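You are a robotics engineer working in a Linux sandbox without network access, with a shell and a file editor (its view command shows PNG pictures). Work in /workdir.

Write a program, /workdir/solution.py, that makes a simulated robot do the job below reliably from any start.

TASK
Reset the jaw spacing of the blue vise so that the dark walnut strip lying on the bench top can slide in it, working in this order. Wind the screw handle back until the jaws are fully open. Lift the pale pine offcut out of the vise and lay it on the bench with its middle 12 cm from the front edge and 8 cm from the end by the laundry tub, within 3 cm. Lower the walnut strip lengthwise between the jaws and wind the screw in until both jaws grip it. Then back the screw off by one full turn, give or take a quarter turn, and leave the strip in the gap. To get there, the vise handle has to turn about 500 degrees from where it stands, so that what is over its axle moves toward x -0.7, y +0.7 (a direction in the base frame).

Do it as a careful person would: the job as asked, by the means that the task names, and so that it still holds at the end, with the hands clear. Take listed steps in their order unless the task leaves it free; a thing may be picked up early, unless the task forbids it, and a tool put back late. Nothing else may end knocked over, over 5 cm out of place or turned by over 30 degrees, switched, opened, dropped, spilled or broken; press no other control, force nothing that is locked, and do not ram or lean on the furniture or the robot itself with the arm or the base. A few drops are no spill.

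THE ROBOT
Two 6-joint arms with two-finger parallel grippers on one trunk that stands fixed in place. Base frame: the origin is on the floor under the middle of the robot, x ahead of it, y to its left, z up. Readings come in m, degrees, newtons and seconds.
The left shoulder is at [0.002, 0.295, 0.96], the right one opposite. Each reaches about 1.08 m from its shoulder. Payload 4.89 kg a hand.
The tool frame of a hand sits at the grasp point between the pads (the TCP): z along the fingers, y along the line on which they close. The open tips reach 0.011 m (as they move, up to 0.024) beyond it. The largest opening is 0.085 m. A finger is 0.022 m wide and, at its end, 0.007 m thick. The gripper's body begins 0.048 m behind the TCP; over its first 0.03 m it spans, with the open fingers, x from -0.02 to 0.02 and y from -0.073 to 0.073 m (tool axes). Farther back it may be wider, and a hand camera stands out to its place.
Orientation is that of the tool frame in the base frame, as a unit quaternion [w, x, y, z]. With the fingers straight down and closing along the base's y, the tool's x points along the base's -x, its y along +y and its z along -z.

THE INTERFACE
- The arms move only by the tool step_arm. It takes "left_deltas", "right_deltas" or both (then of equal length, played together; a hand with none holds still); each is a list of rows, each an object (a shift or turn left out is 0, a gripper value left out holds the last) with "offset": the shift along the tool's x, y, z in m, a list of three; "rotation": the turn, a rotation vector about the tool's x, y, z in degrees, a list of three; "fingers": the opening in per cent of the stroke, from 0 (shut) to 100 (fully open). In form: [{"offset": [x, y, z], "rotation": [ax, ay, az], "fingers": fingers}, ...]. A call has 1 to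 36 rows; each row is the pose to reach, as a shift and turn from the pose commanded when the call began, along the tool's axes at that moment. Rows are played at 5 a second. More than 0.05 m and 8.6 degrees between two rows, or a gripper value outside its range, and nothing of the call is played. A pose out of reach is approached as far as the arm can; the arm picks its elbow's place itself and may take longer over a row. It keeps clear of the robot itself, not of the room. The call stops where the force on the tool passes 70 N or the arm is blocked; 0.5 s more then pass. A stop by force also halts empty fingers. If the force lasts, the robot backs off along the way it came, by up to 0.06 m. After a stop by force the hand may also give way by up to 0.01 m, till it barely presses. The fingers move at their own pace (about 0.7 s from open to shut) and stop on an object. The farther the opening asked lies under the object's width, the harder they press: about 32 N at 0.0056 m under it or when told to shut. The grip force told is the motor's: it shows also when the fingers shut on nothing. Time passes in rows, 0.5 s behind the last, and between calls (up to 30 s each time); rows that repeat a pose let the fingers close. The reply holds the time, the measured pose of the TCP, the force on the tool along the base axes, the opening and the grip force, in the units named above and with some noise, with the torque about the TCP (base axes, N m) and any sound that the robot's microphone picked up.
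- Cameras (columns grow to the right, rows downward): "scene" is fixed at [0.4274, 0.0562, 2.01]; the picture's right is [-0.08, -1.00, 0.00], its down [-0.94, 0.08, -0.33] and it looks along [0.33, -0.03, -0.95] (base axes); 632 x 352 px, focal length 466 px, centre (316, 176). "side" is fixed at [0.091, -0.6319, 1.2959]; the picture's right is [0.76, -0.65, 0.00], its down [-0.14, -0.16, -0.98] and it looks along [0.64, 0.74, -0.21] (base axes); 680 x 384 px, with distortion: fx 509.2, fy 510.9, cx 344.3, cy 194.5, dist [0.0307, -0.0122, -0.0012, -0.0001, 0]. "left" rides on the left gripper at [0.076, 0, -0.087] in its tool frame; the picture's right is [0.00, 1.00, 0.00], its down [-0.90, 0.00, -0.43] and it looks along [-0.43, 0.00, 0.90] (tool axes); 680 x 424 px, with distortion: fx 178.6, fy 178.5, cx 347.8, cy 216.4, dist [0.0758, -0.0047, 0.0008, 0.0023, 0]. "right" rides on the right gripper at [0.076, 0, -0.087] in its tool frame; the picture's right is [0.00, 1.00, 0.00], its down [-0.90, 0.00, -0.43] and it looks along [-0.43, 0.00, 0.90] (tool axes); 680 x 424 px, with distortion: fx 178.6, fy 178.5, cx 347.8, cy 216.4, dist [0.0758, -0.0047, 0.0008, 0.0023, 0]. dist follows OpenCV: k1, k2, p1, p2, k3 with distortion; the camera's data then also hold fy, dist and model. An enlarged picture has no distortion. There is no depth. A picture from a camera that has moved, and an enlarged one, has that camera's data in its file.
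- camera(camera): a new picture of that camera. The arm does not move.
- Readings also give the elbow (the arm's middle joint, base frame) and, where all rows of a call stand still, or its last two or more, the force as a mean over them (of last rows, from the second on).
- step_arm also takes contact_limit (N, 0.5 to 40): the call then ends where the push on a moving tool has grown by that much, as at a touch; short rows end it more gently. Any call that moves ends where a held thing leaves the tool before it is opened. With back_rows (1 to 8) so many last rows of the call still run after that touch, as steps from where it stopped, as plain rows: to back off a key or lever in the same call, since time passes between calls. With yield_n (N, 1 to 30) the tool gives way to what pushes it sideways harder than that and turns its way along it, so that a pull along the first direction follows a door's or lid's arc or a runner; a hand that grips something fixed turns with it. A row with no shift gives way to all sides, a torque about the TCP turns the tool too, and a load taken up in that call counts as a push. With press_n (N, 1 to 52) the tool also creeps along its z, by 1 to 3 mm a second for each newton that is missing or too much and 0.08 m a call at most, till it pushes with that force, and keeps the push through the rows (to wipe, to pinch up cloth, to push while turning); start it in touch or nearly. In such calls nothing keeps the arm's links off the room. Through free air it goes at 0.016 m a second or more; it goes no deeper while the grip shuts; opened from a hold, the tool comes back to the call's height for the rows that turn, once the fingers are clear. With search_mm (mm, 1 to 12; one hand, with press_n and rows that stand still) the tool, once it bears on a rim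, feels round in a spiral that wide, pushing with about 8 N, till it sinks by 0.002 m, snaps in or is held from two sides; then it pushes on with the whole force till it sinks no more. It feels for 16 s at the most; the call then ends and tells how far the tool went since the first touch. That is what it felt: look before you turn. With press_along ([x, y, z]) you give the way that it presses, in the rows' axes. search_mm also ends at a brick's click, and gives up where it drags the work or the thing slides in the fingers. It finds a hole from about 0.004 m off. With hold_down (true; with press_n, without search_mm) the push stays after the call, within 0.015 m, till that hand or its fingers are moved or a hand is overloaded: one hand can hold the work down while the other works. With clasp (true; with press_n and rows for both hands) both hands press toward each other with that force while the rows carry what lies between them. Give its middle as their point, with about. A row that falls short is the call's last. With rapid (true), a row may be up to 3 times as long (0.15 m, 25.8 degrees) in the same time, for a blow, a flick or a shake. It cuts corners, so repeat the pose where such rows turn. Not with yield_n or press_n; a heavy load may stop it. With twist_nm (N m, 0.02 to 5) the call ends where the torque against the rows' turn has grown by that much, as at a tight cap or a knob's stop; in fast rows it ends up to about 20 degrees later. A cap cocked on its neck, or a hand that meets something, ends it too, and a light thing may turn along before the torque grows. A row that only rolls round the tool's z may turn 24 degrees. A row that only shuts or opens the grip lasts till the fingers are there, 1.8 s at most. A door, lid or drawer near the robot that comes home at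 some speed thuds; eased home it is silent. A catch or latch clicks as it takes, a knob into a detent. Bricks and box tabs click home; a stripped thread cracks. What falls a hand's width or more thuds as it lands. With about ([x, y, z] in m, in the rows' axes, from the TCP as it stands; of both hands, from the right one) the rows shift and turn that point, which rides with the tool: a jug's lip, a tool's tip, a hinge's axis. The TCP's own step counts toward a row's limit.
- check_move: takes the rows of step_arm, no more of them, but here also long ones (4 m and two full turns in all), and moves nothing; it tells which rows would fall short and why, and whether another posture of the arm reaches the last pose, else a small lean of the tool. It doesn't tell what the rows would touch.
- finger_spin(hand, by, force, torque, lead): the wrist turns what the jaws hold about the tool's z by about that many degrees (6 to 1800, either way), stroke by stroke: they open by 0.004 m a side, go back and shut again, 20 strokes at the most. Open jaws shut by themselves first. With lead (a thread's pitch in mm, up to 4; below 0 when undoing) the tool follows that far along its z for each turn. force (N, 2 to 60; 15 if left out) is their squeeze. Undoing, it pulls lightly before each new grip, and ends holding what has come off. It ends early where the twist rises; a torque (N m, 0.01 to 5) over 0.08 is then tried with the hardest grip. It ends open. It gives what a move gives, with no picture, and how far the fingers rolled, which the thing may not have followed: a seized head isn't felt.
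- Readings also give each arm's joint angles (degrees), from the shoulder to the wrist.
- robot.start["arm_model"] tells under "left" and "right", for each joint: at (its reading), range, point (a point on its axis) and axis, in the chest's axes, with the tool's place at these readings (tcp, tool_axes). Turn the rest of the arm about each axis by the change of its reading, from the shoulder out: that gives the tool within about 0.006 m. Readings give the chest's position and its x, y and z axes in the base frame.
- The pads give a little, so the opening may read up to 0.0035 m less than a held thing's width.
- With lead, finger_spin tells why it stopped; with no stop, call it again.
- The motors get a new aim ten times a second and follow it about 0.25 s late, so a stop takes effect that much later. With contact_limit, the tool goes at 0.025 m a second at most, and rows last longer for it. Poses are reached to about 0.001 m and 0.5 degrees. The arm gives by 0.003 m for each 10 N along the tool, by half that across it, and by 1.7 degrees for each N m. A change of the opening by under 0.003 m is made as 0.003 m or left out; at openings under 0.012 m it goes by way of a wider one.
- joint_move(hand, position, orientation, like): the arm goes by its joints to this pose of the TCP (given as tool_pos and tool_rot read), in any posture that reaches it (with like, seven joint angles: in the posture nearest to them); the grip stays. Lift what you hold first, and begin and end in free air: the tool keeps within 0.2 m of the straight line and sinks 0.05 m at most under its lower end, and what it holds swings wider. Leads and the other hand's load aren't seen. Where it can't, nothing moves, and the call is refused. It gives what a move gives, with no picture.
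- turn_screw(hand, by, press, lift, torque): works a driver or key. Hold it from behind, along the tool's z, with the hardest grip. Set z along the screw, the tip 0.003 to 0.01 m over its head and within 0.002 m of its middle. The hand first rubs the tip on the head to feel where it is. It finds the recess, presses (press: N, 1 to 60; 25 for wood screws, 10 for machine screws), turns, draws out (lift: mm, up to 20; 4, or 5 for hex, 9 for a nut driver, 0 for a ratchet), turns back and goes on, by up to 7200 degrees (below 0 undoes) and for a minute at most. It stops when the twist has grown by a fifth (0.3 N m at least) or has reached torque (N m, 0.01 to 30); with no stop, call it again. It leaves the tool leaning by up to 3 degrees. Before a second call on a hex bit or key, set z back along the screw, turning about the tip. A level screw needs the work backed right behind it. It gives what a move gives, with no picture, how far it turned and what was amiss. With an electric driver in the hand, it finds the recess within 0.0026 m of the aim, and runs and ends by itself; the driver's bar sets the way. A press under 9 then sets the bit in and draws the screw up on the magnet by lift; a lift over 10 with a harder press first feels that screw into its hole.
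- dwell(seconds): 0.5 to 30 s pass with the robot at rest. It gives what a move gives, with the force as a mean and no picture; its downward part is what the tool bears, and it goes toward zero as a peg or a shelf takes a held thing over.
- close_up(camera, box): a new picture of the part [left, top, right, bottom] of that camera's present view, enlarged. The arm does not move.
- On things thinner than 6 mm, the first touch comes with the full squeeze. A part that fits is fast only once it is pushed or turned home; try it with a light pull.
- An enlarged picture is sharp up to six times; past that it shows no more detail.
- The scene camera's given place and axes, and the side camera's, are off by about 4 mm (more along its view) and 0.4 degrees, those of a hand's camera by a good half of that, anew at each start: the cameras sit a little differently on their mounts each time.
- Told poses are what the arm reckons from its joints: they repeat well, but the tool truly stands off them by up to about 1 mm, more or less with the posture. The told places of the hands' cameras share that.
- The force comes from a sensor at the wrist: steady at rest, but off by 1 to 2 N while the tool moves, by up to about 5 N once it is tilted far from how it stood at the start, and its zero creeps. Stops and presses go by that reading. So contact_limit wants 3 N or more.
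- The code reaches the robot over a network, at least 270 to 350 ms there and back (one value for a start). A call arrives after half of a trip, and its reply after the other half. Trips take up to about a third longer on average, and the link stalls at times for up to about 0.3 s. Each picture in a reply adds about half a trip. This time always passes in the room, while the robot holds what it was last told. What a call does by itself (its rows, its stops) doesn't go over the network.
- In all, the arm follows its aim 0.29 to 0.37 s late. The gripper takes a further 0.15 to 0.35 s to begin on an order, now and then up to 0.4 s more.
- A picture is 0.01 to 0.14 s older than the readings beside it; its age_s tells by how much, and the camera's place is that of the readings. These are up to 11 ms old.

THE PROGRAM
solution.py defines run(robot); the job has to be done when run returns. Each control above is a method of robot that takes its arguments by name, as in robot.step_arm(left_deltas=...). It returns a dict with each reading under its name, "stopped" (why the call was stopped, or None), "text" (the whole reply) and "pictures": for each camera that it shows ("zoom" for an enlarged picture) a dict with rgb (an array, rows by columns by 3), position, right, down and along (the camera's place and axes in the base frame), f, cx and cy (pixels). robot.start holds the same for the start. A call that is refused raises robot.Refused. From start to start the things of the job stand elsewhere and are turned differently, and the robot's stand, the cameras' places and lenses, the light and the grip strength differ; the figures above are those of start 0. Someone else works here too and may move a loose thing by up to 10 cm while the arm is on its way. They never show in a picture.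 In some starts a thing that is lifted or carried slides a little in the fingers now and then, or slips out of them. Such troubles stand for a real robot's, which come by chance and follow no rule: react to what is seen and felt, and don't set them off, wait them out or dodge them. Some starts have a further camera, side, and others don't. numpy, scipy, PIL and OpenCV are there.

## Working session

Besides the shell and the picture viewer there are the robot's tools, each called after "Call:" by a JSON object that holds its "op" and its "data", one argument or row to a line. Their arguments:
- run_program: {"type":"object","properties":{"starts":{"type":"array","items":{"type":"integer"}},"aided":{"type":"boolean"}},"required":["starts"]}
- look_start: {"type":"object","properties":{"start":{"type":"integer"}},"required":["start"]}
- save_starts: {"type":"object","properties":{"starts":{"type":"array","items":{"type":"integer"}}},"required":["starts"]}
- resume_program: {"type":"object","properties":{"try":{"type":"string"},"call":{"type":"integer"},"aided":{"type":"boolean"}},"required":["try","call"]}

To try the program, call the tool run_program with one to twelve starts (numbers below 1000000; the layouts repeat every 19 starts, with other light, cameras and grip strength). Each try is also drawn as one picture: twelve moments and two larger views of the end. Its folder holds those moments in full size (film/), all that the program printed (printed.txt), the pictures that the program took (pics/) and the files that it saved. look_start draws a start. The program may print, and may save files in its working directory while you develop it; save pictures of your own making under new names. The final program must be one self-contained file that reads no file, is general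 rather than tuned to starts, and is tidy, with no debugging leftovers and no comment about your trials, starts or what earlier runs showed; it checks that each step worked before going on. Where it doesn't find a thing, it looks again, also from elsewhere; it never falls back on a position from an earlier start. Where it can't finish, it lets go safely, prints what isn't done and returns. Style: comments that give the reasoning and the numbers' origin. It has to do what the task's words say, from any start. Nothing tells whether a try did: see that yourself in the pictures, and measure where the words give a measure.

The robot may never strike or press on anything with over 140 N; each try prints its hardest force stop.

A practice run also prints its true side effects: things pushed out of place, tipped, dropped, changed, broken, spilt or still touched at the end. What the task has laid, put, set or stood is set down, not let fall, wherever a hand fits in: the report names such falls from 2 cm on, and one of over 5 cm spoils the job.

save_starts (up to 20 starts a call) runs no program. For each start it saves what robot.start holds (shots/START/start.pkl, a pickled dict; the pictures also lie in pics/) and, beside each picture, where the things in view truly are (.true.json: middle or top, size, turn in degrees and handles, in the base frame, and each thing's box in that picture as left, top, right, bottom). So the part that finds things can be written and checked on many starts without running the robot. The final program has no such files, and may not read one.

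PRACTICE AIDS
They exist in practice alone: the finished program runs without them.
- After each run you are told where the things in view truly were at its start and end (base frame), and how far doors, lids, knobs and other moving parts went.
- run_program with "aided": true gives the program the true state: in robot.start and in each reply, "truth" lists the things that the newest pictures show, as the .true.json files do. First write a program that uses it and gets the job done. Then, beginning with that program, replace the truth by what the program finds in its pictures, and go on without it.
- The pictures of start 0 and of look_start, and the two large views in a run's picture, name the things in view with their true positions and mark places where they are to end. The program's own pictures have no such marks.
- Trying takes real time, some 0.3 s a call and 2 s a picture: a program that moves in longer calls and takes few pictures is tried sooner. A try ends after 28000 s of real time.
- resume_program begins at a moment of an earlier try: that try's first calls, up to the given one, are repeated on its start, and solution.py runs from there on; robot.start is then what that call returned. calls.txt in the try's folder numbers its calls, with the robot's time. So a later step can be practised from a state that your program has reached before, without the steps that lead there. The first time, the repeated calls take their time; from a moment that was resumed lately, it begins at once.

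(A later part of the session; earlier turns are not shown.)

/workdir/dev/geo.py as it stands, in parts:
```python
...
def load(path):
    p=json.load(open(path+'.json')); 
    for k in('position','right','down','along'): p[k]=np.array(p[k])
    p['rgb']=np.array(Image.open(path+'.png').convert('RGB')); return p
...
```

```bash
cd /workdir; cat src/10_things.py src/20_arm.py
```

```text
"""Reset the blue vise so that the walnut strip can slide in it.

The right hand works the crank, the left hand moves the wood. Lengths are in m, angles in degrees,
and a pose is a 4 x 4 matrix in the base frame unless its name says otherwise.
"""
import itertools

import cv2
import numpy as np
from scipy.spatial.transform import Rotation

X, Y, Z = np.eye(3)


class Trouble(Exception):
    """A step can't be done; the text says why."""


# ---------------------------------------------------------------- geometry

def unit(v):
    v = np.asarray(v, float)
    return v / np.linalg.norm(v, axis=-1, keepdims=True)


def wrap(angle):
    return (angle + 180) % 360 - 180


def shift(*xyz):
    pose = np.eye(4)
    pose[:3, 3] = np.ravel(xyz)
    return pose


def turn(axis, angle=1.0):
    """The turn by angle about a unit axis or, without an angle, by a rotation vector."""
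    pose = np.eye(4)
    pose[:3, :3] = Rotation.from_rotvec(np.multiply(axis, angle), degrees=True).as_matrix()
    return pose


def apply(pose, points):
    """Points (n, 3) carried by one pose or by a stack of them."""
    return np.asarray(points) @ np.swapaxes(pose[..., :3, :3], -1, -2) + pose[..., None, :3, 3]


def between(a, b):
    """The shift and the rotation vector that lead from pose a to pose b, in a's axes."""
    step = np.linalg.solve(a, b)
    return step[:3, 3], Rotation.from_matrix(step[:3, :3]).as_rotvec(degrees=True)


def heading(pose):
    return np.degrees(np.arctan2(pose[1, 0], pose[0, 0]))


def leaning(lean, camera_ahead):
    """Fingers that close along y and point down, leaning toward +x.

    The hand camera stands out on the tool's +x side: ahead of and above the fingers, or else
    behind and beneath them.
    """
    return turn(Y, 180 - lean) @ turn(Z, 180 * camera_ahead)


def box_distance(points, pose, half):
    local = apply(np.linalg.inv(pose), points)
    beyond = np.abs(local) - half
    return np.linalg.norm(np.maximum(beyond, 0), axis=-1) + np.minimum(beyond.max(axis=-1), 0)


# ---------------------------------------------------------------- the things

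class Block:
    """A piece of wood. Its frame has x along its length and z toward its upper face."""

    def __init__(self, name, size):
        self.name, self.size, self.pose = name, np.array(size), None

    def box(self):
        return self.pose, self.size / 2

    def outline(self):
        """Points 2 cm apart on the four long edges, in the block's frame."""
        return np.array(list(itertools.product(np.linspace(-1, 1, 11), (-1, 1), (-1, 1)))) * self.size / 2


class Vise:
    """The vise and its bench. Sizes were triangulated from hand camera pictures.

    The frame sits where the screw's axis meets the fixed jaw's face: x runs along the jaws, to the
    right for someone facing the handle, and y along the screw, into the bench. angle is the knob's
    direction from +x toward +z; the jaws open as it grows.
    """
    PITCH = 0.006           # the jaw's travel in one turn
    CRANK = 0.060           # from the screw's axis to the knob's
    KNOB_END = 0.126        # from the sliding jaw's face out to the knob's free end
    BENCH = -0.070          # heights over the screw: the bench top,
    FLOOR = 0.030           # the steel slide that work rests on,
    TOP = 0.078             # and the jaws' top

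    def __init__(self, frame):
        self.frame, self.gap, self.angle = frame, 0.043, 0.0
        self.front, self.end = -0.06, -0.5      # the bench's edges; generous until they are seen

    def turned_to(self, angle):
        self.gap += (angle - self.angle) / 360 * self.PITCH
        self.angle = angle

    def local(self, pose):
        return np.linalg.solve(self.frame, pose)

    def boxes(self):
        """What hands and wood have to stay clear of, as (pose, half size)."""
        gap, bench = self.gap, self.BENCH
        spans = [
            ((self.end, 2.0), (self.front, 0.7), (-1.0, bench)),            # bench
            ((-1.0, 2.0), (self.front + 0.6, 1.0), (-1.0, 1.0)),            # wall
            ((-0.2, 2.0), (self.front + 0.42, 1.0), (bench + 0.4, 1.0)),    # what hangs on it
            ((-0.08, 0.08), (-0.025, 0.135), (bench, bench + 0.025)),       # foot
            ((-0.056, 0.056), (0.0, 0.15), (bench, 0.034)),                 # body and anvil
            ((-0.056, 0.056), (0.0, 0.07), (0.0, 0.06)),                    # the fixed jaw's back
            ((-0.056, 0.056), (0.0, 0.04), (0.0, self.TOP)),                # fixed jaw
            ((-0.056, 0.056), (-gap - 0.05, -gap), (-0.022, self.TOP)),     # sliding jaw
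            ((-0.025, 0.025), (-gap, 0.0), (-0.01, self.FLOOR)),            # slide
            ((-0.078, 0.078), (-gap - self.KNOB_END, -gap - 0.05), (-0.078, 0.078)),    # handle's sweep
        ]
        return [(self.frame @ shift(np.mean(s, axis=1)), np.ptp(s, axis=1) / 2) for s in spans]


# ---------------------------------------------------------------- the arms

STROKE = 0.085          # the fingers' largest opening
REACH_SPARE = 0.008     # kept short of a straight elbow, where the arm tracks badly
ROLL_SPARE = 5          # kept short of a joint's end


def hand_spheres(opening):
    """The hand as spheres (x, y, z, radius) in the tool frame, from its data sheet and pictures."""
    tip = 0.024 - 0.013 * (min(opening, 0.04) / STROKE) ** 2     # the tips advance as they shut
    spheres = [(0, 0, -0.075, 0.03), (0.082, 0, -0.099, 0.025), (0.05, 0, -0.105, 0.015),
               (-0.042, 0, -0.09, 0.025)] + [(0, 0, z, 0.04) for z in (-0.11, -0.15, -0.19)]
    for side in (-1, 1):
        pad = side * opening / 2
        spheres += [(x, pad + side * 0.004, z, 0.004) for x in (-0.007, 0.007) for z in (tip - 0.004, 0.004)]
        spheres += [(0, pad + side * 0.011, -0.012, 0.011), (0, pad + side * 0.018, -0.036, 0.016),
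                    (0, side * 0.053, -0.065, 0.02)]
    return np.array(spheres)


class Arm:
    """One arm: its kinematics, ways through the room, and the calls that move it."""

    def __init__(self, robot, side):
        self.robot, self.side = robot, side
        model = robot.start['arm_model'][side]
        point, axis = np.array(model['point']), np.array(model['axis'])
        self.base = np.array(robot.start['chest position']) + point[0]
        self.sense = axis[0][2]                 # the two arms mirror each other
        self.upper = np.linalg.norm(np.cross(point[3] - point[1], axis[1]))
        self.fore = np.linalg.norm(np.cross(point[4] - point[3], axis[1]))
        self.offset = (point[5] - point[0]) @ axis[1]
        self.link = abs((point[6] - point[5]) @ axis[5])
        self.hand = abs((model['tcp'] - point[5]) @ axis[6])
        self.range = np.array(model['range'])[[0, 1, 4, 6]]
        self.read(robot.start)
        self.aim = self.pose

    def read(self, reply):
        w, x, y, z = reply[self.side + '_tool_rot']
        self.pose = shift(reply[self.side + '_tool_pos'])
        self.pose[:3, :3] = Rotation.from_quat([x, y, z, w]).as_matrix()
        self.width = reply[self.side + '_width']
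        self.roll = reply[self.side + '_joint angles'][-1]
        self.force = np.array(reply[self.side + '_wrist_force'])

    # -- kinematics

    def solve(self, poses):
        """For a stack of poses, with the elbow up: spare reach, last joint, whether all joints are
        in range, and the centres of spheres of 0.055 m that cover wrist and forearm."""
        z = poses[:, :3, 2]
        wrist = poses[:, :3, 3] - self.hand * z - self.base
        radius = np.maximum(np.hypot(wrist[:, 0], wrist[:, 1]), 0.2)
        pan = np.arctan2(wrist[:, 1], wrist[:, 0]) - np.arcsin(self.offset / radius)
        out = np.c_[np.cos(pan), np.sin(pan), 0 * pan]
        across = np.cross(Z, out)
        link = unit(np.cross(z, across))
        knee = wrist - self.link * link
        ahead, up = (knee * out).sum(1), knee[:, 2]
        span = np.hypot(ahead, up)
        bend = np.arccos(np.clip((span ** 2 - self.upper ** 2 - self.fore ** 2)
                                 / (2 * self.upper * self.fore), -1, 1))
        lift = np.arctan2(ahead, up) - np.arctan2(self.fore * np.sin(bend), self.upper + self.fore * np.cos(bend))
        pitch = lift + bend + np.pi / 2 - np.arctan2((link * out).sum(1), link[:, 2])
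        x = poses[:, :3, 0]
        roll = self.sense * np.arctan2((np.cross(x, link) * z).sum(1), -(link * x).sum(1))
        joints = np.degrees(np.c_[self.sense * pan, lift, pitch, roll])
        fits = ((joints > self.range[:, 0] + ROLL_SPARE) & (joints < self.range[:, 1] - ROLL_SPARE)).all(1)
        fits &= np.abs((z * across).sum(1)) < 0.97      # 14 degrees from the wrist's singular line
        elbow = self.upper * (np.sin(lift)[:, None] * out + np.cos(lift)[:, None] * Z)
        fore_end = knee - self.offset * across
        body = [wrist - 0.01 * z, knee - 0.01 * link, (knee + fore_end) / 2]
        body += [fore_end + t * (elbow - fore_end) for t in (0, 0.25, 0.5)]
        return self.upper + self.fore - span, joints[:, 3], fits, np.stack(body, 1) + self.base

    def with_roll(self, pose, roll):
        """The pose turned about its z until the last joint reads roll."""
        return pose @ turn(Z, self.sense * (roll - self.solve(pose[None])[1][0]))

    def in_reach(self, pose):
        """The pose, drawn toward the shoulder as far as the reach demands."""
        for _ in range(4):
            lack = REACH_SPARE + 0.002 - self.solve(pose[None])[0][0]
            if lack <= 0:
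                break
            pose = shift(unit((self.base - pose[:3, 3]) * [1, 1, 0]) * lack * 1.1) @ pose
        return pose

    def clearance(self, poses, boxes, opening, load=None):
        """For each pose, the room between the boxes and the arm with its load (points in the tool
        frame); -1 for a pose that the arm can't take."""
        poses = np.asarray(poses)
        spare, _, fits, body = self.solve(poses)
        spheres = hand_spheres(opening)
        if load is not None:
            spheres = np.r_[spheres, np.c_[load, np.zeros(len(load))]]
        points = np.concatenate([apply(poses, spheres[:, :3]), body], axis=1)
        radii = np.r_[spheres[:, 3], np.full(body.shape[1], 0.055)]
        room = np.min([(box_distance(points, *box) - radii).min(1) for box in boxes], axis=0)
        return np.where(fits & (spare >= REACH_SPARE), room, -1.0)

    def passable(self, way, boxes, opening, room, load=None):
        """Whether a way keeps that much room and doesn't cross the last joint's end."""
        return (self.clearance(way, boxes, opening, load).min() >= room
                and np.abs(np.diff(self.solve(np.array(way))[1])).max(initial=0) < 90)

    # -- ways: lists of poses, one for each row

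    @staticmethod
    def line(a, b, step=0.02, twist=5):
        offset, spin = between(a, b)
        count = int(max(np.linalg.norm(offset) / step, np.linalg.norm(spin) / twist)) + 1
        return [a @ shift(offset * t) @ turn(spin * t) for t in np.arange(1, count + 1) / count]

    def sweep(self, a, b):
        """A straight way on which the last joint goes evenly from its first to its last angle,
        the long way round if its end lies in the short one."""
        first, last = self.solve(np.array([a, b]))[1]
        axis = np.cross(a[:3, 2], b[:3, 2])
        tilt = np.degrees(np.arctan2(np.linalg.norm(axis), a[:3, 2] @ b[:3, 2]))
        axis = axis / max(np.linalg.norm(axis), 1e-9)
        offset = b[:3, 3] - a[:3, 3]
        for count in itertools.count(int(max(np.linalg.norm(offset) / 0.035, abs(last - first) / 8, tilt / 8)) + 1, 2):
            way = [a]
            for t in np.arange(1, count + 1) / count:
                pose = turn(axis, tilt * t) @ a
                pose[:3, 3] = a[:3, 3] + offset * t
                way.append(self.with_roll(self.in_reach(pose), first + (last - first) * t))
            steps = [between(p, q) for p, q in zip(way, way[1:])]
            if all(np.linalg.norm(s) < 0.045 and np.linalg.norm(r) < 8.2 for s, r in steps) or count > 150:
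                return way[1:]

    def route(self, goal, boxes, opening):
        """A way for the empty hand: straight if that is clear, else up, across and down."""
        start = self.pose
        ends = self.clearance([start, goal], boxes, opening)
        if ends[1] < 0:
            return None
        room = min(0.02, 0.6 * ends[1], 0.6 * ends[0] if ends[0] > 0 else -1)
        for rise in (0, 0.05, 0.1, 0.15, 0.2):
            height = min(start[2, 3], goal[2, 3]) + rise
            stops = [self.in_reach(shift(0, 0, max(height - p[2, 3], 0)) @ p) for p in (start, goal)]
            way = self.sweep(start, stops[0]) + self.sweep(*stops) + self.sweep(stops[1], goal)
            free = self.clearance(way, boxes, opening)
            # A hand that starts in touch with something has four rows to get away from it.
            if free[4:].min(initial=1) >= (room if room > 0 else min(0.01, 0.6 * ends[1])) and free[:4].min() >= room:
                return way
        return None

    # -- calls

    def play(self, way, opening=None, loaded=False, **options):
        """Run through the poses; returns why the robot stopped early, or None.

        Rows count from the commanded pose. In free air the measured pose stands in for it, which
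        also takes out any drift. Under load the two differ by the arm's give, and the command is kept.
        """
        for first in range(0, len(way), 20):        # 20 rows turn by less than 180 degrees
            origin = self.aim if loaded or first else self.pose
            rows = []
            for pose in way[first:first + 20]:
                offset, spin = between(origin, pose)
                rows.append({'offset': offset.tolist(), 'rotation': spin.tolist()})
                if opening is not None:
                    rows[-1]['fingers'] = 100 * opening / STROKE
            reply = self.robot.step_arm(**{self.side + '_deltas': rows}, **options)
            self.read(reply)
            self.aim = self.pose if reply['stopped'] else way[first:first + 20][-1]
            if reply['stopped']:
                return reply['stopped']
        return None

    def fingers(self, opening):
        self.play([self.aim] * 2, opening, loaded=True)

    def travel(self, goal, boxes, opening):
        """Take the empty hand to goal; False if there is no clear way."""
        way = self.route(goal, boxes, opening)
        if way is None:
            return False
        stop = self.play(way + [goal], opening)
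        if stop:
            raise Trouble(f'the {self.side} arm met something on its way ({stop})')
        return True
```

```bash
cd /workdir; cat src/40_crank.py src/50_plan.py dev/plantest.py
```

```text
# ---------------------------------------------------------------- the crank

class Crank:
    """The right hand at the vise's handle.

    The knob is fast on its bar and would roll out of a hand that only circles. So the hand rolls
    along with it and closes along the knob's path: one pad pushes, and a small error in the
    circle only lets the knob creep across the pads. At the wrist's end the hand takes a new grip.
    """
    OPEN = 0.045            # 14 mm of room on each side of the 17 mm knob
    DEPTH = 0.010           # TCP past the knob's end: the tips then stay 10 mm off the bar
    ROLL_END = 166          # the last joint ends at 175 degrees
    ARC = 64                # a call's turn; in a longer one the running force swings far enough to stop it
    STOP_FORCE = 12         # the screw runs at about 6 N

    def __init__(self, arm, vise):
        self.arm, self.vise, self.flip = arm, vise, 0

    def pose(self, angle, back=0.0):
        vise = self.vise
        out = vise.gap + (angle - vise.angle) / 360 * vise.PITCH + vise.KNOB_END - self.DEPTH + back
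        return vise.frame @ turn(Y, -angle) @ shift(vise.CRANK, -out, 0) @ turn(X, -90) @ turn(Z, self.flip)

    def room(self, way):
        """How far the wrist can follow the knob in that direction (+1 opens, -1 shuts)."""
        roll = self.arm.solve(self.pose(self.vise.angle)[None])[1][0]
        return self.ROLL_END + way * self.arm.sense * roll if abs(roll) < self.ROLL_END + 3 else 0

    def choose_grip(self, way):
        rooms = []
        for self.flip in (0, 180):
            rooms.append(self.room(way))
        self.flip = 180 * int(np.argmax(rooms))

    def follow(self):
        """The gripped knob is where the pads are."""
        x, _, z = self.vise.local(self.arm.pose)[:3, 3]
        self.vise.turned_to(self.vise.angle + wrap(np.degrees(np.arctan2(z, x)) - self.vise.angle))

    def holding(self):
        return 0.013 < self.arm.width < 0.022

    def take(self, way, boxes):
        self.choose_grip(way)
        at_knob = self.pose(self.vise.angle)
        if not self.arm.travel(self.pose(self.vise.angle, back=0.06), boxes, self.OPEN):
            raise Trouble('the right hand has no clear way to the handle')
        if self.arm.play(self.arm.line(self.arm.pose, at_knob, 0.005), contact_limit=4):
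            return False
        self.arm.fingers(0)
        return self.holding()

    def regrip(self, way):
        arm, before = self.arm, self.flip
        arm.fingers(self.OPEN)
        here = self.pose(self.vise.angle)
        arm.play([here])
        self.choose_grip(way)
        if self.flip != before:
            # Half a turn toward the middle of the joint's range, in rows that only roll.
            arm.play([arm.pose @ turn(Z, -arm.sense * np.sign(arm.roll) * 179 * k / 8) for k in range(1, 9)])
            arm.play([self.pose(self.vise.angle)])
        arm.fingers(0)

    def release(self):
        self.arm.fingers(self.OPEN)
        self.arm.play(self.arm.line(self.arm.pose, self.arm.pose @ shift(0, 0, -0.07)))

    def arc(self, by, row=8, **options):
        start = self.vise.angle
        count = int(np.ceil(abs(by) / row))
        stop = self.arm.play([self.pose(start + by * k / count) for k in range(1, count + 1)], loaded=True, **options)
        self.follow()
        return stop

    def blocked(self, way):
        """Lead the knob by 7 degrees, which the arm's give turns into about 17 N, or 1 N m.

        A free screw follows to within 3 degrees; at a stop it stays, and is now hand-tight.
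        """
        before = self.vise.angle
        self.arc(7 * way, row=1.5)
        stuck = self.holding() and way * (self.vise.angle - before) < 2
        self.arm.play([self.pose(self.vise.angle)], loaded=True)
        return stuck

    def wind(self, goal):
        """Turn the gripped knob to the angle goal. Returns 'there', 'blocked' or 'lost'."""
        way = np.sign(goal - self.vise.angle)
        for _ in range(60):
            left = way * (goal - self.vise.angle)
            if not self.holding():
                return 'lost'
            if left < 5:
                return 'there'
            if self.room(way) < 25:
                self.regrip(way)
                continue
            # 8 degrees of the wrist's range are kept for trying a stop.
            if self.arc(way * min(left, self.ARC, self.room(way) - 8), contact_limit=self.STOP_FORCE):
                if self.holding() and self.blocked(way):
                    return 'blocked'
        return 'lost'


# ---------------------------------------------------------------- planning for the left hand

class Planner:
    """Finds grips and ways for the wood.

    A block is taken by one end, because the jaws hide its middle in the vise. The bench lies at
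    the edge of the arm's reach, so the hand has to lean outward; it leans along the block, which
    keeps the pads flat on its sides.
    """
    SIDE_ROOM = 0.014       # between each open pad and the wood
    TIGHT = 0.003           # least room at a grip, where all places are freshly measured
    LOOSE = 0.015           # least room under way

    def __init__(self, arm, vise, blocks):
        self.arm, self.vise, self.blocks = arm, vise, blocks
        self.clutter = np.zeros((0, 3))     # points on low things that lie on the bench

    def boxes(self, without=None):
        return self.vise.boxes() + [b.box() for b in self.blocks if b is not without and b.pose is not None]

    def opening(self, block):
        return min(block.size[1] + 2 * self.SIDE_ROOM, STROKE)

    def grips(self, block, pose):
        """Tool poses that can take the block where it lies, the best first."""
        length, _, height = block.size
        # The TCP stays 28 mm or more over the block's foot, so that the tips miss what it lies on.
        level = max(height / 2 - 0.022, 0.029 - height / 2)
        options = list(itertools.product((0, 180), (0.028, 0.02, 0.014), range(10, 66, 5), (False, True)))
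        poses = np.array([pose @ turn(Z, end) @ shift(inset - length / 2, 0, level) @ leaning(lean, ahead)
                          for end, inset, lean, ahead in options])
        room = self.arm.clearance(poses, self.boxes(block), self.opening(block))
        # The same once more without the bench: the tips are always near it, whatever else is.
        above = self.arm.clearance(poses, self.boxes(block)[1:], self.opening(block))
        spare = self.arm.solve(poses)[0]
        inset, lean = np.array(options, float)[:, 1:3].T
        # Room and spare reach count up to what is ample; a grip nearer the middle has less to hold
        # against the block's weight, and an upright hand leaves more lean to make up for a slip.
        worth = np.minimum(above, 0.012) + 0.3 * np.minimum(spare, 0.03) + 0.3 * inset - 2e-5 * lean
        return [poses[i] for i in np.argsort(-worth) if room[i] >= self.TIGHT and above[i] >= 2 * self.TIGHT]

    def over(self, grip):
        """The pose from which a grip is looked at and gone to."""
        return self.arm.in_reach(shift(0, 0, 0.07) @ grip @ shift(0, 0, -0.03))

    def descent(self, block, grip):
        """The open hand's way from over(grip) to the grip, or None."""
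        near = self.arm.in_reach(shift(0, 0, 0.035) @ grip @ shift(0, 0, -0.01))
        way = self.arm.line(self.over(grip), near), self.arm.line(near, grip, 0.005)
        clear = self.arm.passable(way[0] + way[1], self.boxes(block), self.opening(block), self.TIGHT)
        return way if clear else None

    def raised(self, tool, rise):
        """The way straight up, bent toward the shoulder where the reach runs out."""
        return [self.arm.in_reach(p) for p in self.arm.line(tool, shift(0, 0, rise) @ tool, 0.015)]

    def carry(self, block, tool, held, goal):
        """The way that takes a block, held at the pose held in the tool frame, from the tool pose
        to straight over its goal pose, as low as is clear. None if there is no such way."""
        arm, boxes = self.arm, self.boxes(block)
        load, width = apply(held, block.outline()), block.size[1]
        end = goal @ np.linalg.inv(held)
        if arm.clearance([end], boxes, width + 0.016)[0] < self.TIGHT:      # room to let go
            return None
        # The block has to go down straight until it is level with whatever stands beside it.
        for rise in np.arange(0.03, 0.22, 0.01):
            above = shift(0, 0, rise) @ end
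            room = arm.clearance([above], boxes, width, load)[0]
            if room < 0 or room >= 1.6 * self.LOOSE:
                break
        down = arm.line(above, shift(0, 0, 0.005) @ end, 0.01)
        if room < 0 or not arm.passable(down, boxes, width, 0.001, load):
            return None
        for height in np.arange(above[2, 3], above[2, 3] + 0.16, 0.02):
            up = self.raised(tool, max(height - tool[2, 3], 0))
            top = self.raised(above, max(up[-1][2, 3] - above[2, 3], 0))[::-1]
            across = [arm.in_reach(p) for p in arm.line(up[-1], top[0])]
            if (arm.passable(up + across[:1], boxes, width, -0.003, load)       # it starts in touch
                    and arm.passable(across + top + [above], boxes, width, 1.5 * self.LOOSE, load)):
                return up, across + top[1:] + [above]
        return None

    def transfer(self, block, pose, goals):
        """A grip that takes the block from pose to one of the goal poses, or None."""
        for grip in self.grips(block, pose):
            if self.descent(block, grip) and self.delivery(block, grip, np.linalg.solve(grip, pose), goals):
                return grip
        return None

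    def delivery(self, block, tool, held, goals):
        """The first goal that the held block can be taken to, either end first, and the way there."""
        for goal in goals:
            for end in (goal, goal @ turn(Z, 180)):
                way = self.carry(block, tool, held, end)
                if way:
                    return end, way
        return None

    def lying(self, block, x, y, angle):
        """The block's pose on the bench at a place and heading in the vise's frame."""
        return self.vise.frame @ shift(x, y, self.vise.BENCH + block.size[2] / 2) @ turn(Z, angle)

    def has_room(self, block, pose, room):
        """Whether the block could lie there: on the bench and that far from everything else."""
        points = apply(pose, block.outline())
        x, y, _ = apply(np.linalg.inv(self.vise.frame), points).T
        if x.min() < self.vise.end - 0.005 or y.min() < self.vise.front - 0.005:
            return False
        if box_distance(self.clutter, pose, block.size / 2).min(initial=1) < room:
            return False
        return all(box_distance(points, *box).min() >= room for box in self.boxes(block)[1:])

    def waysides(self, block, pose, goals):
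        """Free places on the bench, the nearest first, from which one grip takes the block to a goal."""
        local = self.vise.local(pose)
        steps = np.arange(-0.12, 0.121, 0.03)
        moves = sorted(itertools.product(steps, steps, range(-75, 91, 15)),
                       key=lambda m: np.hypot(m[0], m[1]) + abs(m[2]) * 0.001)
        for dx, dy, twist in moves:
            place = self.lying(block, local[0, 3] + dx, local[1, 3] + dy, heading(local) + twist)
            if self.has_room(block, place, 0.02) and self.transfer(block, place, goals) is not None:
                yield place

    def swing(self, block, goals):
        """For a block that lies across the arm's line too far out for any grip: the least turn that
        brings one end in reach. Shut fingers hook over the far edge near that end and draw it in,
        while the other end stays. Returns the tool's poses, or None."""
        length, width, height = block.size
        boxes = self.boxes(block)
        for angle, end in itertools.product(range(15, 91, 5), (0, 180)):
            frame = block.pose @ turn(Z, end)           # its +x end is the one that is drawn in
            far = np.sign((frame[:3, 3] - self.arm.base) @ frame[:3, 1])
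            pivot = frame @ shift(-length / 2, 0, 0)

            def swung(by, pivot=pivot, far=far):
                return pivot @ turn(Z, -far * by) @ np.linalg.inv(pivot)

            if not all(self.has_room(block, swung(by) @ frame, 0.004) for by in range(10, angle + 6, 5)):
                continue
            # Tried 5 degrees short, since the turn only comes out about as meant.
            if self.transfer(block, swung(angle - 5) @ frame, goals) is None:
                continue
            edge = frame @ shift(length / 2 - 0.022, far * width / 2, height / 2)
            for lean, skew, ahead in itertools.product(range(40, 66, 5), (0.5, 0.25, 0.75, 0, 1), (True, False)):
                # The fingers' lower side rests on the edge, 8 mm past the TCP and so 16 mm from their tips.
                hook = (edge @ turn(Z, far * (90 - skew * min(angle, 40))) @ leaning(lean, ahead)
                        @ shift(0.011 if ahead else -0.011, 0, -0.008))
                way = [shift(apply(swung(by), [hook[:3, 3]])[0] - hook[:3, 3]) @ hook
                       for by in np.arange(0, angle + 0.1, 2.5)]
                if self.arm.passable([self.over(way[0])] + way + [self.over(way[-1])], boxes, 0, 2 * self.TIGHT):
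                    return way
        return None

import pickle,json,time,sys
exec(''.join(open('/workdir/src/'+f).read() for f in('10_things.py','20_arm.py','40_crank.py','50_plan.py')))
class R: pass
def goals_w(vise,w): return [vise.frame@shift(dx,-vise.gap/2,vise.FLOOR+w.size[2]/2) for dx in(0,-0.004,-0.008,-0.012)]
def desc(pl,g):
    z=g[:3,2]; sp,roll,_,_=pl.arm.solve(g[None])
    return 'dir %.0f lean %.0f roll %.0f spare %.3f'%(np.degrees(np.arctan2(z[1],z[0])),np.degrees(np.arccos(-z[2])),roll[0],sp[0])
for i in range(19):
    r=R(); r.start=pickle.load(open(f'/workdir/shots/{i}/start.pkl','rb'))
    T={x['name']:x for x in json.load(open(f'/workdir/shots/{i}/pics/000_scene.true.json'))['things']}
    arm=Arm(r,'left'); piv=np.array(T['vise handle']['pivot'])
    vise=Vise(shift(piv)@turn(Z,-45)@shift(0,0.1053,0)); vise.gap=0.0484; vise.front=0.52-0.5734; vise.end=0.45-(piv[0]-piv[1])*.7071
    pine=Block('pine',(0.22,0.038,0.06)); w=Block('walnut',(0.2,0.038,0.038))
    pine.pose=shift(T['pine offcut']['centre'])@turn(Z,-45)@shift(0,-0.008,0); w.pose=shift(T['walnut offcut']['centre'])@turn(Z,T['walnut offcut']['yaw'])
    pl=Planner(arm,vise,[pine,w]); t=time.time()
    gp=[pl.lying(pine,vise.end+0.08,vise.front+0.12,90)]
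    g=pl.transfer(pine,pine.pose,gp); s='pine '+(desc(pl,g) if g is not None else 'NONE'); pine.pose=gp[0]
    G=goals_w(vise,w); g=pl.transfer(w,w.pose,G)
    if g is not None: s+=' | direct '+desc(pl,g)
    else:
        done=False
        if pl.grips(w,w.pose):
            for place in itertools.islice(pl.waysides(w,w.pose,G),12):
                g=pl.transfer(w,w.pose,[place])
                if g is not None: s+=' | stage '+desc(pl,g)+' to %s %.0f'%(np.round(place[:2,3]-w.pose[:2,3],3),wrap(heading(place)-heading(w.pose))); done=True; break
        if not done:
            way=pl.swing(w,G); s+=' | swing '+(desc(pl,way[0])+' by %.0f'%((len(way)-1)*2.5) if way else 'NONE')
    print(i,s,'%.1fs'%(time.time()-t),flush=True)
```

```bash
cd /workdir; cat dev/base.py dev/geo.py dev/mont.py; cat solution.py | tail -40; cat shots/2/pics/000_scene.true.json | head -120; ls runs/011_start0 runs/011_start0/pics
```

```text
import numpy as np, pickle, cv2
from scipy.spatial.transform import Rotation as Rot
def quat2R(q): return Rot.from_quat([q[1],q[2],q[3],q[0]]).as_matrix()
def R2quat(R):
    q=Rot.from_matrix(R).as_quat(); return [float(q[3]),float(q[0]),float(q[1]),float(q[2])]
def unit(v): v=np.asarray(v,float); return v/np.linalg.norm(v)
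def frame(z,y):
    z=unit(z); y=np.asarray(y,float); y=unit(y-z*(y@z)); return np.c_[np.cross(y,z),y,z]
class Bot:
    def __init__(s,robot):
        s.r=robot; s.last=robot.start; s.n=0
        s.cmd={h:s.pose(h) for h in('left','right')}
    def pose(s,h): return np.array(s.last[h+'_tool_pos']),quat2R(s.last[h+'_tool_rot'])
    def rows(s,h,poses,fingers=None,**kw):
        p0,R0=s.cmd[h]; rows=[]
        for p,R in poses:
            d={'offset':[float(x) for x in R0.T@(p-p0)],'rotation':[float(x) for x in Rot.from_matrix(R0.T@R).as_rotvec(degrees=True)]}
            if fingers is not None: d['fingers']=fingers
            rows.append(d)
        s.last=s.r.step_arm(**{h+'_deltas':rows},**kw)
        s.cmd[h]=s.pose(h) if s.last['stopped'] else poses[-1]
        return s.last
    def move(s,h,p,R=None,fingers=None,step=0.04,astep=8,**kw):
        p0,R0=s.cmd[h]; p=np.array(p,float)
        if R is None: R=R0
        rv=Rot.from_matrix(R0.T@R).as_rotvec()
        n=max(1,int(np.ceil(max(np.linalg.norm(p-p0)/step,np.degrees(np.linalg.norm(rv))/astep))))
        poses=[(p0+(p-p0)*k/n,R0@Rot.from_rotvec(rv*k/n).as_matrix()) for k in range(1,n+1)]
        for i in range(0,n,20):
            r=s.rows(h,poses[i:i+20],fingers,**kw)
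            if r['stopped']: print('STOP',r['stopped']); break
        return r
    def show(s,h,tag=''):
        r=s.last
        print(tag,'t',r['t'],'pos',r[h+'_tool_pos'],'F',r[h+'_wrist_force'],'M',r[h+'_moment'],'w',r[h+'_width'],r[h+'_grip_force'],'q',r[h+'_joint angles'],'stop',r['stopped'])
    def save(s,name,pic):
        pickle.dump(pic,open(name+'.pkl','wb'))
ZZ=np.array([0,0,1.])
def ik(h,p,R):
    s=1 if h=='right' else -1
    B=np.array([0.06,-s*0.42,0.96]); z=R[:,2]
    W=p-0.242*z-B; r=np.hypot(W[0],W[1])
    if r<0.14: return None
    ph=np.arctan2(W[1],W[0])-s*np.arcsin(0.134/r)
    e=np.array([np.cos(ph),np.sin(ph),0]); n=np.array([-e[1],e[0],0])
    d=unit(np.cross(z,n)); P=W-0.1*d; a,hh=P@e,P[2]
    L1,L2=0.425,0.392; span=np.hypot(a,hh)
    q4=np.arccos(np.clip((span**2-L1**2-L2**2)/(2*L1*L2),-1,1))
    q2=np.arctan2(a,hh)-np.arctan2(L2*np.sin(q4),L1+L2*np.cos(q4))
    q5=q2+q4+np.pi/2-np.arctan2(d@e,d[2])
    q6=np.arccos(s*(z@n)); q7=s*np.arctan2(np.cross(-d,R[:,0])@z,-d@R[:,0])
    return np.degrees([s*ph,q2,0,q4,q5,q6,q7]),L1+L2-span
u=unit([1,-1,0]); v=unit([1,1,0]); Z=np.array([0,0,1.])
def P(a,bb,c): return a*u+bb*v+c*Z
def dirv(yaw): return np.array([np.cos(np.radians(yaw)),np.sin(np.radians(yaw)),0])
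def tilt(yaw,th,under=True):
    a=dirv(yaw); z=a*np.sin(np.radians(th))-Z*np.cos(np.radians(th))
    return frame(z,np.cross(Z,a)*(1 if under else -1))
def resume(robot):
    b=Bot.__new__(Bot); b.r=robot; b.last=robot.dwell(seconds=0.5); b.cmd={h:b.pose(h) for h in('left','right')}; return b
def tr(robot,name,cam='scene'):
    for x in robot.camera(camera=cam).get('truth',[]):
        if x['name'].startswith(name):
            c=np.array(x['centre']); print('   ',name,c,np.round([c@u,c@v,c[2]],4),x.get('yaw'),x.get('tilt'),x.get('now')); return x
def rollz(R,deg): return R@Rot.from_rotvec([0,0,np.radians(deg)]).as_matrix()
def goto(b,h,p,R,fingers=None,step=0.04):
    # straight line, with the last joint interpolated inside its range
    s=1 if h=='right' else -1
    p0,R0=b.cmd[h]; qa=b.last[h+'_joint angles'][-1]; qb=ik(h,p,R)[0][-1]
    z0,z1=R0[:,2],R[:,2]; ax=np.cross(z0,z1); ang=np.arctan2(np.linalg.norm(ax),z0@z1); ax=ax/max(np.linalg.norm(ax),1e-9)
    n=int(np.ceil(max(1,np.linalg.norm(p-p0)/step,(abs(qb-qa)+np.degrees(ang))/7)))
    poses=[]
    for k in range(1,n+1):
        t=k/n; pk=p0+(p-p0)*t; Rk=Rot.from_rotvec(ax*ang*t).as_matrix()@R0
        Rk=rollz(Rk,s*(qa+(qb-qa)*t-ik(h,pk,Rk)[0][-1])); poses.append((pk,Rk))
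    for i in range(0,n,20):
        r=b.rows(h,poses[i:i+20],fingers)
        if r['stopped']: print('STOP',r['stopped']); break
import json, numpy as np, cv2
from PIL import Image
def load(path):
    p=json.load(open(path+'.json')); 
    for k in('position','right','down','along'): p[k]=np.array(p[k])
    p['rgb']=np.array(Image.open(path+'.png').convert('RGB')); return p
def ray(p,x,y):
    if 'dist' in p:
        K=np.array([[p['f'],0,p['cx']],[0,p.get('fy',p['f']),p['cy']],[0,0,1]])
        a,b=cv2.undistortPoints(np.array([[[x,y]]],float),K,np.array(p['dist'],float))[0,0]
    else: a,b=(x-p['cx'])/p['f'],(y-p['cy'])/p['f']
    d=p['along']+a*p['right']+b*p['down']; return d/np.linalg.norm(d)
def tri(obs):
    A=np.zeros((3,3));b=np.zeros(3)
    for p,x,y in obs:
        d=ray(p,x,y);M=np.eye(3)-np.outer(d,d);A+=M;b+=M@p['position']
    X=np.linalg.solve(A,b)
    return X,[float(np.linalg.norm(np.cross(X-p['position'],ray(p,x,y)))) for p,x,y in obs]
U=np.array([1,-1,0])/2**.5;V=np.array([1,1,0])/2**.5;Z=np.array([0,0,1.])
def uvz(X): return np.round([X@U,X@V,X[2]],4)
def onplane(p,x,y,n,c):
    d=ray(p,x,y); return p['position']+d*(c-n@p['position'])/(n@d)
import sys
from PIL import Image
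out,cols,scale=sys.argv[1],int(sys.argv[2]),float(sys.argv[3]); ims=[Image.open(f).convert('RGB') for f in sys.argv[4:]]
ims=[i.resize((int(i.width*scale),int(i.height*scale)),Image.LANCZOS) for i in ims]
W=max(i.width for i in ims);H=max(i.height for i in ims)
m=Image.new('RGB',(W*cols,H*((len(ims)+cols-1)//cols)))
for j,im in enumerate(ims): m.paste(im,((j%cols)*W,(j//cols)*H))
m.save(out)
    z0,z1=R0[:,2],R[:,2]; ax=np.cross(z0,z1); ang=np.arctan2(np.linalg.norm(ax),z0@z1); ax=ax/max(np.linalg.norm(ax),1e-9)
    n=int(np.ceil(max(1,np.linalg.norm(p-p0)/step,(abs(qb-qa)+np.degrees(ang))/7)))
    poses=[]
    for k in range(1,n+1):
        t=k/n; pk=p0+(p-p0)*t; Rk=Rot.from_rotvec(ax*ang*t).as_matrix()@R0
        Rk=rollz(Rk,s*(qa+(qb-qa)*t-ik(h,pk,Rk)[0][-1])); poses.append((pk,Rk))
    for i in range(0,n,20):
        r=b.rows(h,poses[i:i+20],fingers)
        if r['stopped']: print('STOP',r['stopped']); break
def run(robot):
    b=resume(robot)
    def rad(a): t=np.radians(a); return np.cos(t)*u+np.sin(t)*Z
    def knob(a,a0=220.2): return 0.7*u+0.97*Z+0.06*rad(a)+(0.422-0.006*(a-a0)/360)*v
    def Rk(a): x=rad(a); return np.c_[x,np.cross(v,x),v]
    def rep(a):
        r=b.last
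        F=np.array(r['right_wrist_force'])-F0
        tr=[x for x in robot.close_up(camera='right',box=[240,150,460,300]).get('truth',[]) if x['name']=='vise handle']
        p=b.pose('right')[0]; am=np.degrees(np.arctan2(p[2]-0.97,p@u-0.7))%360
        print(round(a),'meas %.1f'%am,'rad %.1f tan %.1f ax %.1f'%(F@rad(am),F@rad(am+90),F@v),'Mv %.2f'%((np.array(r['right_moment'])-M0)@v),'w',r['right_width'],np.round((p-knob(a))@np.c_[rad(a),rad(a+90),v],4),(r['stopped'] or '')[:50],tr and tr[0]['now'],r['t'],r['right_joint angles'][-1])
        return a+(am-a+180)%360-180
    a=720-tr(robot,'vise handle','right')['now']
    goto(b,'right',knob(a)-0.06*v,Rk(a),fingers=45); b.move('right',knob(a),step=0.02); b.show('right')
    r=b.rows('right',[b.cmd['right']]*3); F0=np.array(r['right_wrist_force']);M0=np.array(r['right_moment'])
    b.rows('right',[b.cmd['right']]*2,fingers=0); rep(a); off=0
    for j in range(2):
        for i in range(2+2*j):
            r=b.rows('right',[(knob(a-k*8),Rk(off+a-k*8)) for k in range(1,13)],contact_limit=12); a-=96; am=rep(a)
            if r['stopped']: break
        if r['stopped']: break
        b.rows('right',[b.cmd['right']]*2,fingers=45); off=180
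        goto(b,'right',knob(a),Rk(a+off)); b.rows('right',[b.cmd['right']]*2,fingers=0); rep(a)
    a=am
    for i in range(10):
        r=b.rows('right',[(knob(a-k*1.5),Rk(off+a-k*1.5)) for k in (1,2,2,2)]); a-=3; rep(a)
        if np.linalg.norm(np.array(r['right_wrist_force'])-F0)>28: break
    tr(robot,'walnut')
    for i in range(6):
        r=b.rows('right',[(knob(a+k*4),Rk(off+a+k*4)) for k in range(1,4)]); a+=12; rep(a)
    b.rows('right',[b.cmd['right']]*2,fingers=45); b.move('right',b.cmd['right'][0]-0.1*v); tr(robot,'walnut')
{"time_s": 0.0, "things": [{"name": "vise handle", "centre": [0.813, -0.161, 0.96], "handles": [[0.769, -0.156, 0.931]], "moves": "turns", "axis": [0.71, 0.71, 0.0], "pivot": [0.826, -0.164, 0.97], "now": 499.8, "shut_open": [0.0, 2820.0], "box": [357, 128, 399, 188]}, {"name": "pine offcut", "centre": [0.887, -0.103, 1.03], "size": [0.22, 0.038, 0.06], "yaw": 135.0, "tilt": 0, "foot_top_z": [1.0, 1.06], "box": [314, 79, 394, 158]}, {"name": "machine bench front", "top": [1.86, -0.969, 0.9], "size": [3.0, 0.2], "yaw": 135.0}, {"name": "walnut offcut", "centre": [1.027, 0.104, 0.919], "size": [0.2, 0.038, 0.038], "yaw": 135.0, "tilt": 0, "foot_top_z": [0.9, 0.938], "box": [239, 56, 306, 117]}]}runs/011_start0:
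calls.txt
film
film.png
pics
printed.txt
solution.py

runs/011_start0/pics:
209_scene.json
209_scene.png
211_right.json
211_right.png
216_zoom.json
216_zoom.png
218_zoom.json
218_zoom.png
221_zoom.json
221_zoom.png
226_zoom.json
226_zoom.png
228_zoom.json
228_zoom.png
231_zoom.json
231_zoom.png
233_zoom.json
233_zoom.png
235_zoom.json
235_zoom.png
237_zoom.json
237_zoom.png
238_scene.json
238_scene.png
240_zoom.json
240_zoom.png
242_zoom.json
242_zoom.png
244_zoom.json
244_zoom.png
246_zoom.json
246_zoom.png
248_zoom.json
248_zoom.png
250_zoom.json
250_zoom.png
253_scene.json
253_scene.png
```

```bash
cd /workdir; python3 - <<'E'
import json,numpy as np
for i in range(19):
    T={x['name']:x for x in json.load(open(f'/workdir/shots/{i}/pics/000_scene.true.json'))['things']}
    w=T['walnut offcut']; c=np.array(w['centre']); 
    u=(c[0]-c[1])/2**.5; v=(c[0]+c[1])/2**.5
    print(i,np.round(c,3),'yaw %.0f'%w['yaw'],'u %.3f v %.3f'%(u,v),'yaw in vise %.0f'%((w['yaw']+45+90)%180-90), [ (n,np.round([(x['centre'][0]-x['centre'][1])/2**.5,(x['centre'][0]+x['centre'][1])/2**.5],2).tolist()) for n,x in T.items() if 'centre' in x and n not in('walnut offcut','pine offcut')])
E
```

```text
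0 [1.059 0.195 0.919] yaw -121 u 0.611 v 0.887 yaw in vise -76 [('vise handle', [0.69, 0.46])]
1 [1.059 0.185 0.919] yaw 10 u 0.618 v 0.880 yaw in vise 55 [('vise handle', [0.69, 0.46])]
2 [1.027 0.104 0.919] yaw 135 u 0.653 v 0.800 yaw in vise 0 [('vise handle', [0.69, 0.46])]
3 [1.054 0.197 0.919] yaw -26 u 0.606 v 0.885 yaw in vise 19 [('vise handle', [0.69, 0.46])]
4 [1.084 0.166 0.919] yaw -113 u 0.649 v 0.884 yaw in vise -68 [('vise handle', [0.69, 0.46])]
5 [1.034 0.209 0.919] yaw -129 u 0.583 v 0.879 yaw in vise -84 [('vise handle', [0.69, 0.46])]
6 [1.049 0.167 0.919] yaw 166 u 0.624 v 0.860 yaw in vise 31 [('vise handle', [0.69, 0.46])]
7 [1.029 0.118 0.919] yaw -43 u 0.644 v 0.811 yaw in vise 2 [('vise handle', [0.69, 0.46])]
8 [1.025 0.224 0.919] yaw -49 u 0.566 v 0.883 yaw in vise -4 [('vise handle', [0.69, 0.46])]
9 [1.063 0.155 0.919] yaw -67 u 0.642 v 0.861 yaw in vise -22 [('vise handle', [0.69, 0.46])]
10 [1.081 0.197 0.919] yaw 18 u 0.625 v 0.904 yaw in vise 63 [('vise handle', [0.69, 0.46])]
11 [1.073 0.207 0.919] yaw 137 u 0.612 v 0.905 yaw in vise 2 [('vise handle', [0.69, 0.46])]
12 [1.022 0.216 0.919] yaw 0 u 0.570 v 0.875 yaw in vise 45 [('vise handle', [0.69, 0.46])]
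13 [1.048 0.137 0.919] yaw -65 u 0.644 v 0.838 yaw in vise -20 [('vise handle', [0.69, 0.46])]
14 [1.052 0.122 0.919] yaw -37 u 0.658 v 0.830 yaw in vise 8 [('vise handle', [0.74, 0.46])]
15 [1.041 0.161 0.919] yaw 91 u 0.622 v 0.850 yaw in vise -44 [('vise handle', [0.69, 0.46])]
16 [1.009 0.122 0.919] yaw 135 u 0.627 v 0.800 yaw in vise 0 [('vise handle', [0.69, 0.46])]
17 [1.034 0.188 0.919] yaw 171 u 0.598 v 0.864 yaw in vise 36 [('vise handle', [0.69, 0.46])]
18 [1.015 0.117 0.919] yaw 131 u 0.635 v 0.800 yaw in vise -4 [('vise handle', [0.69, 0.46])]
```

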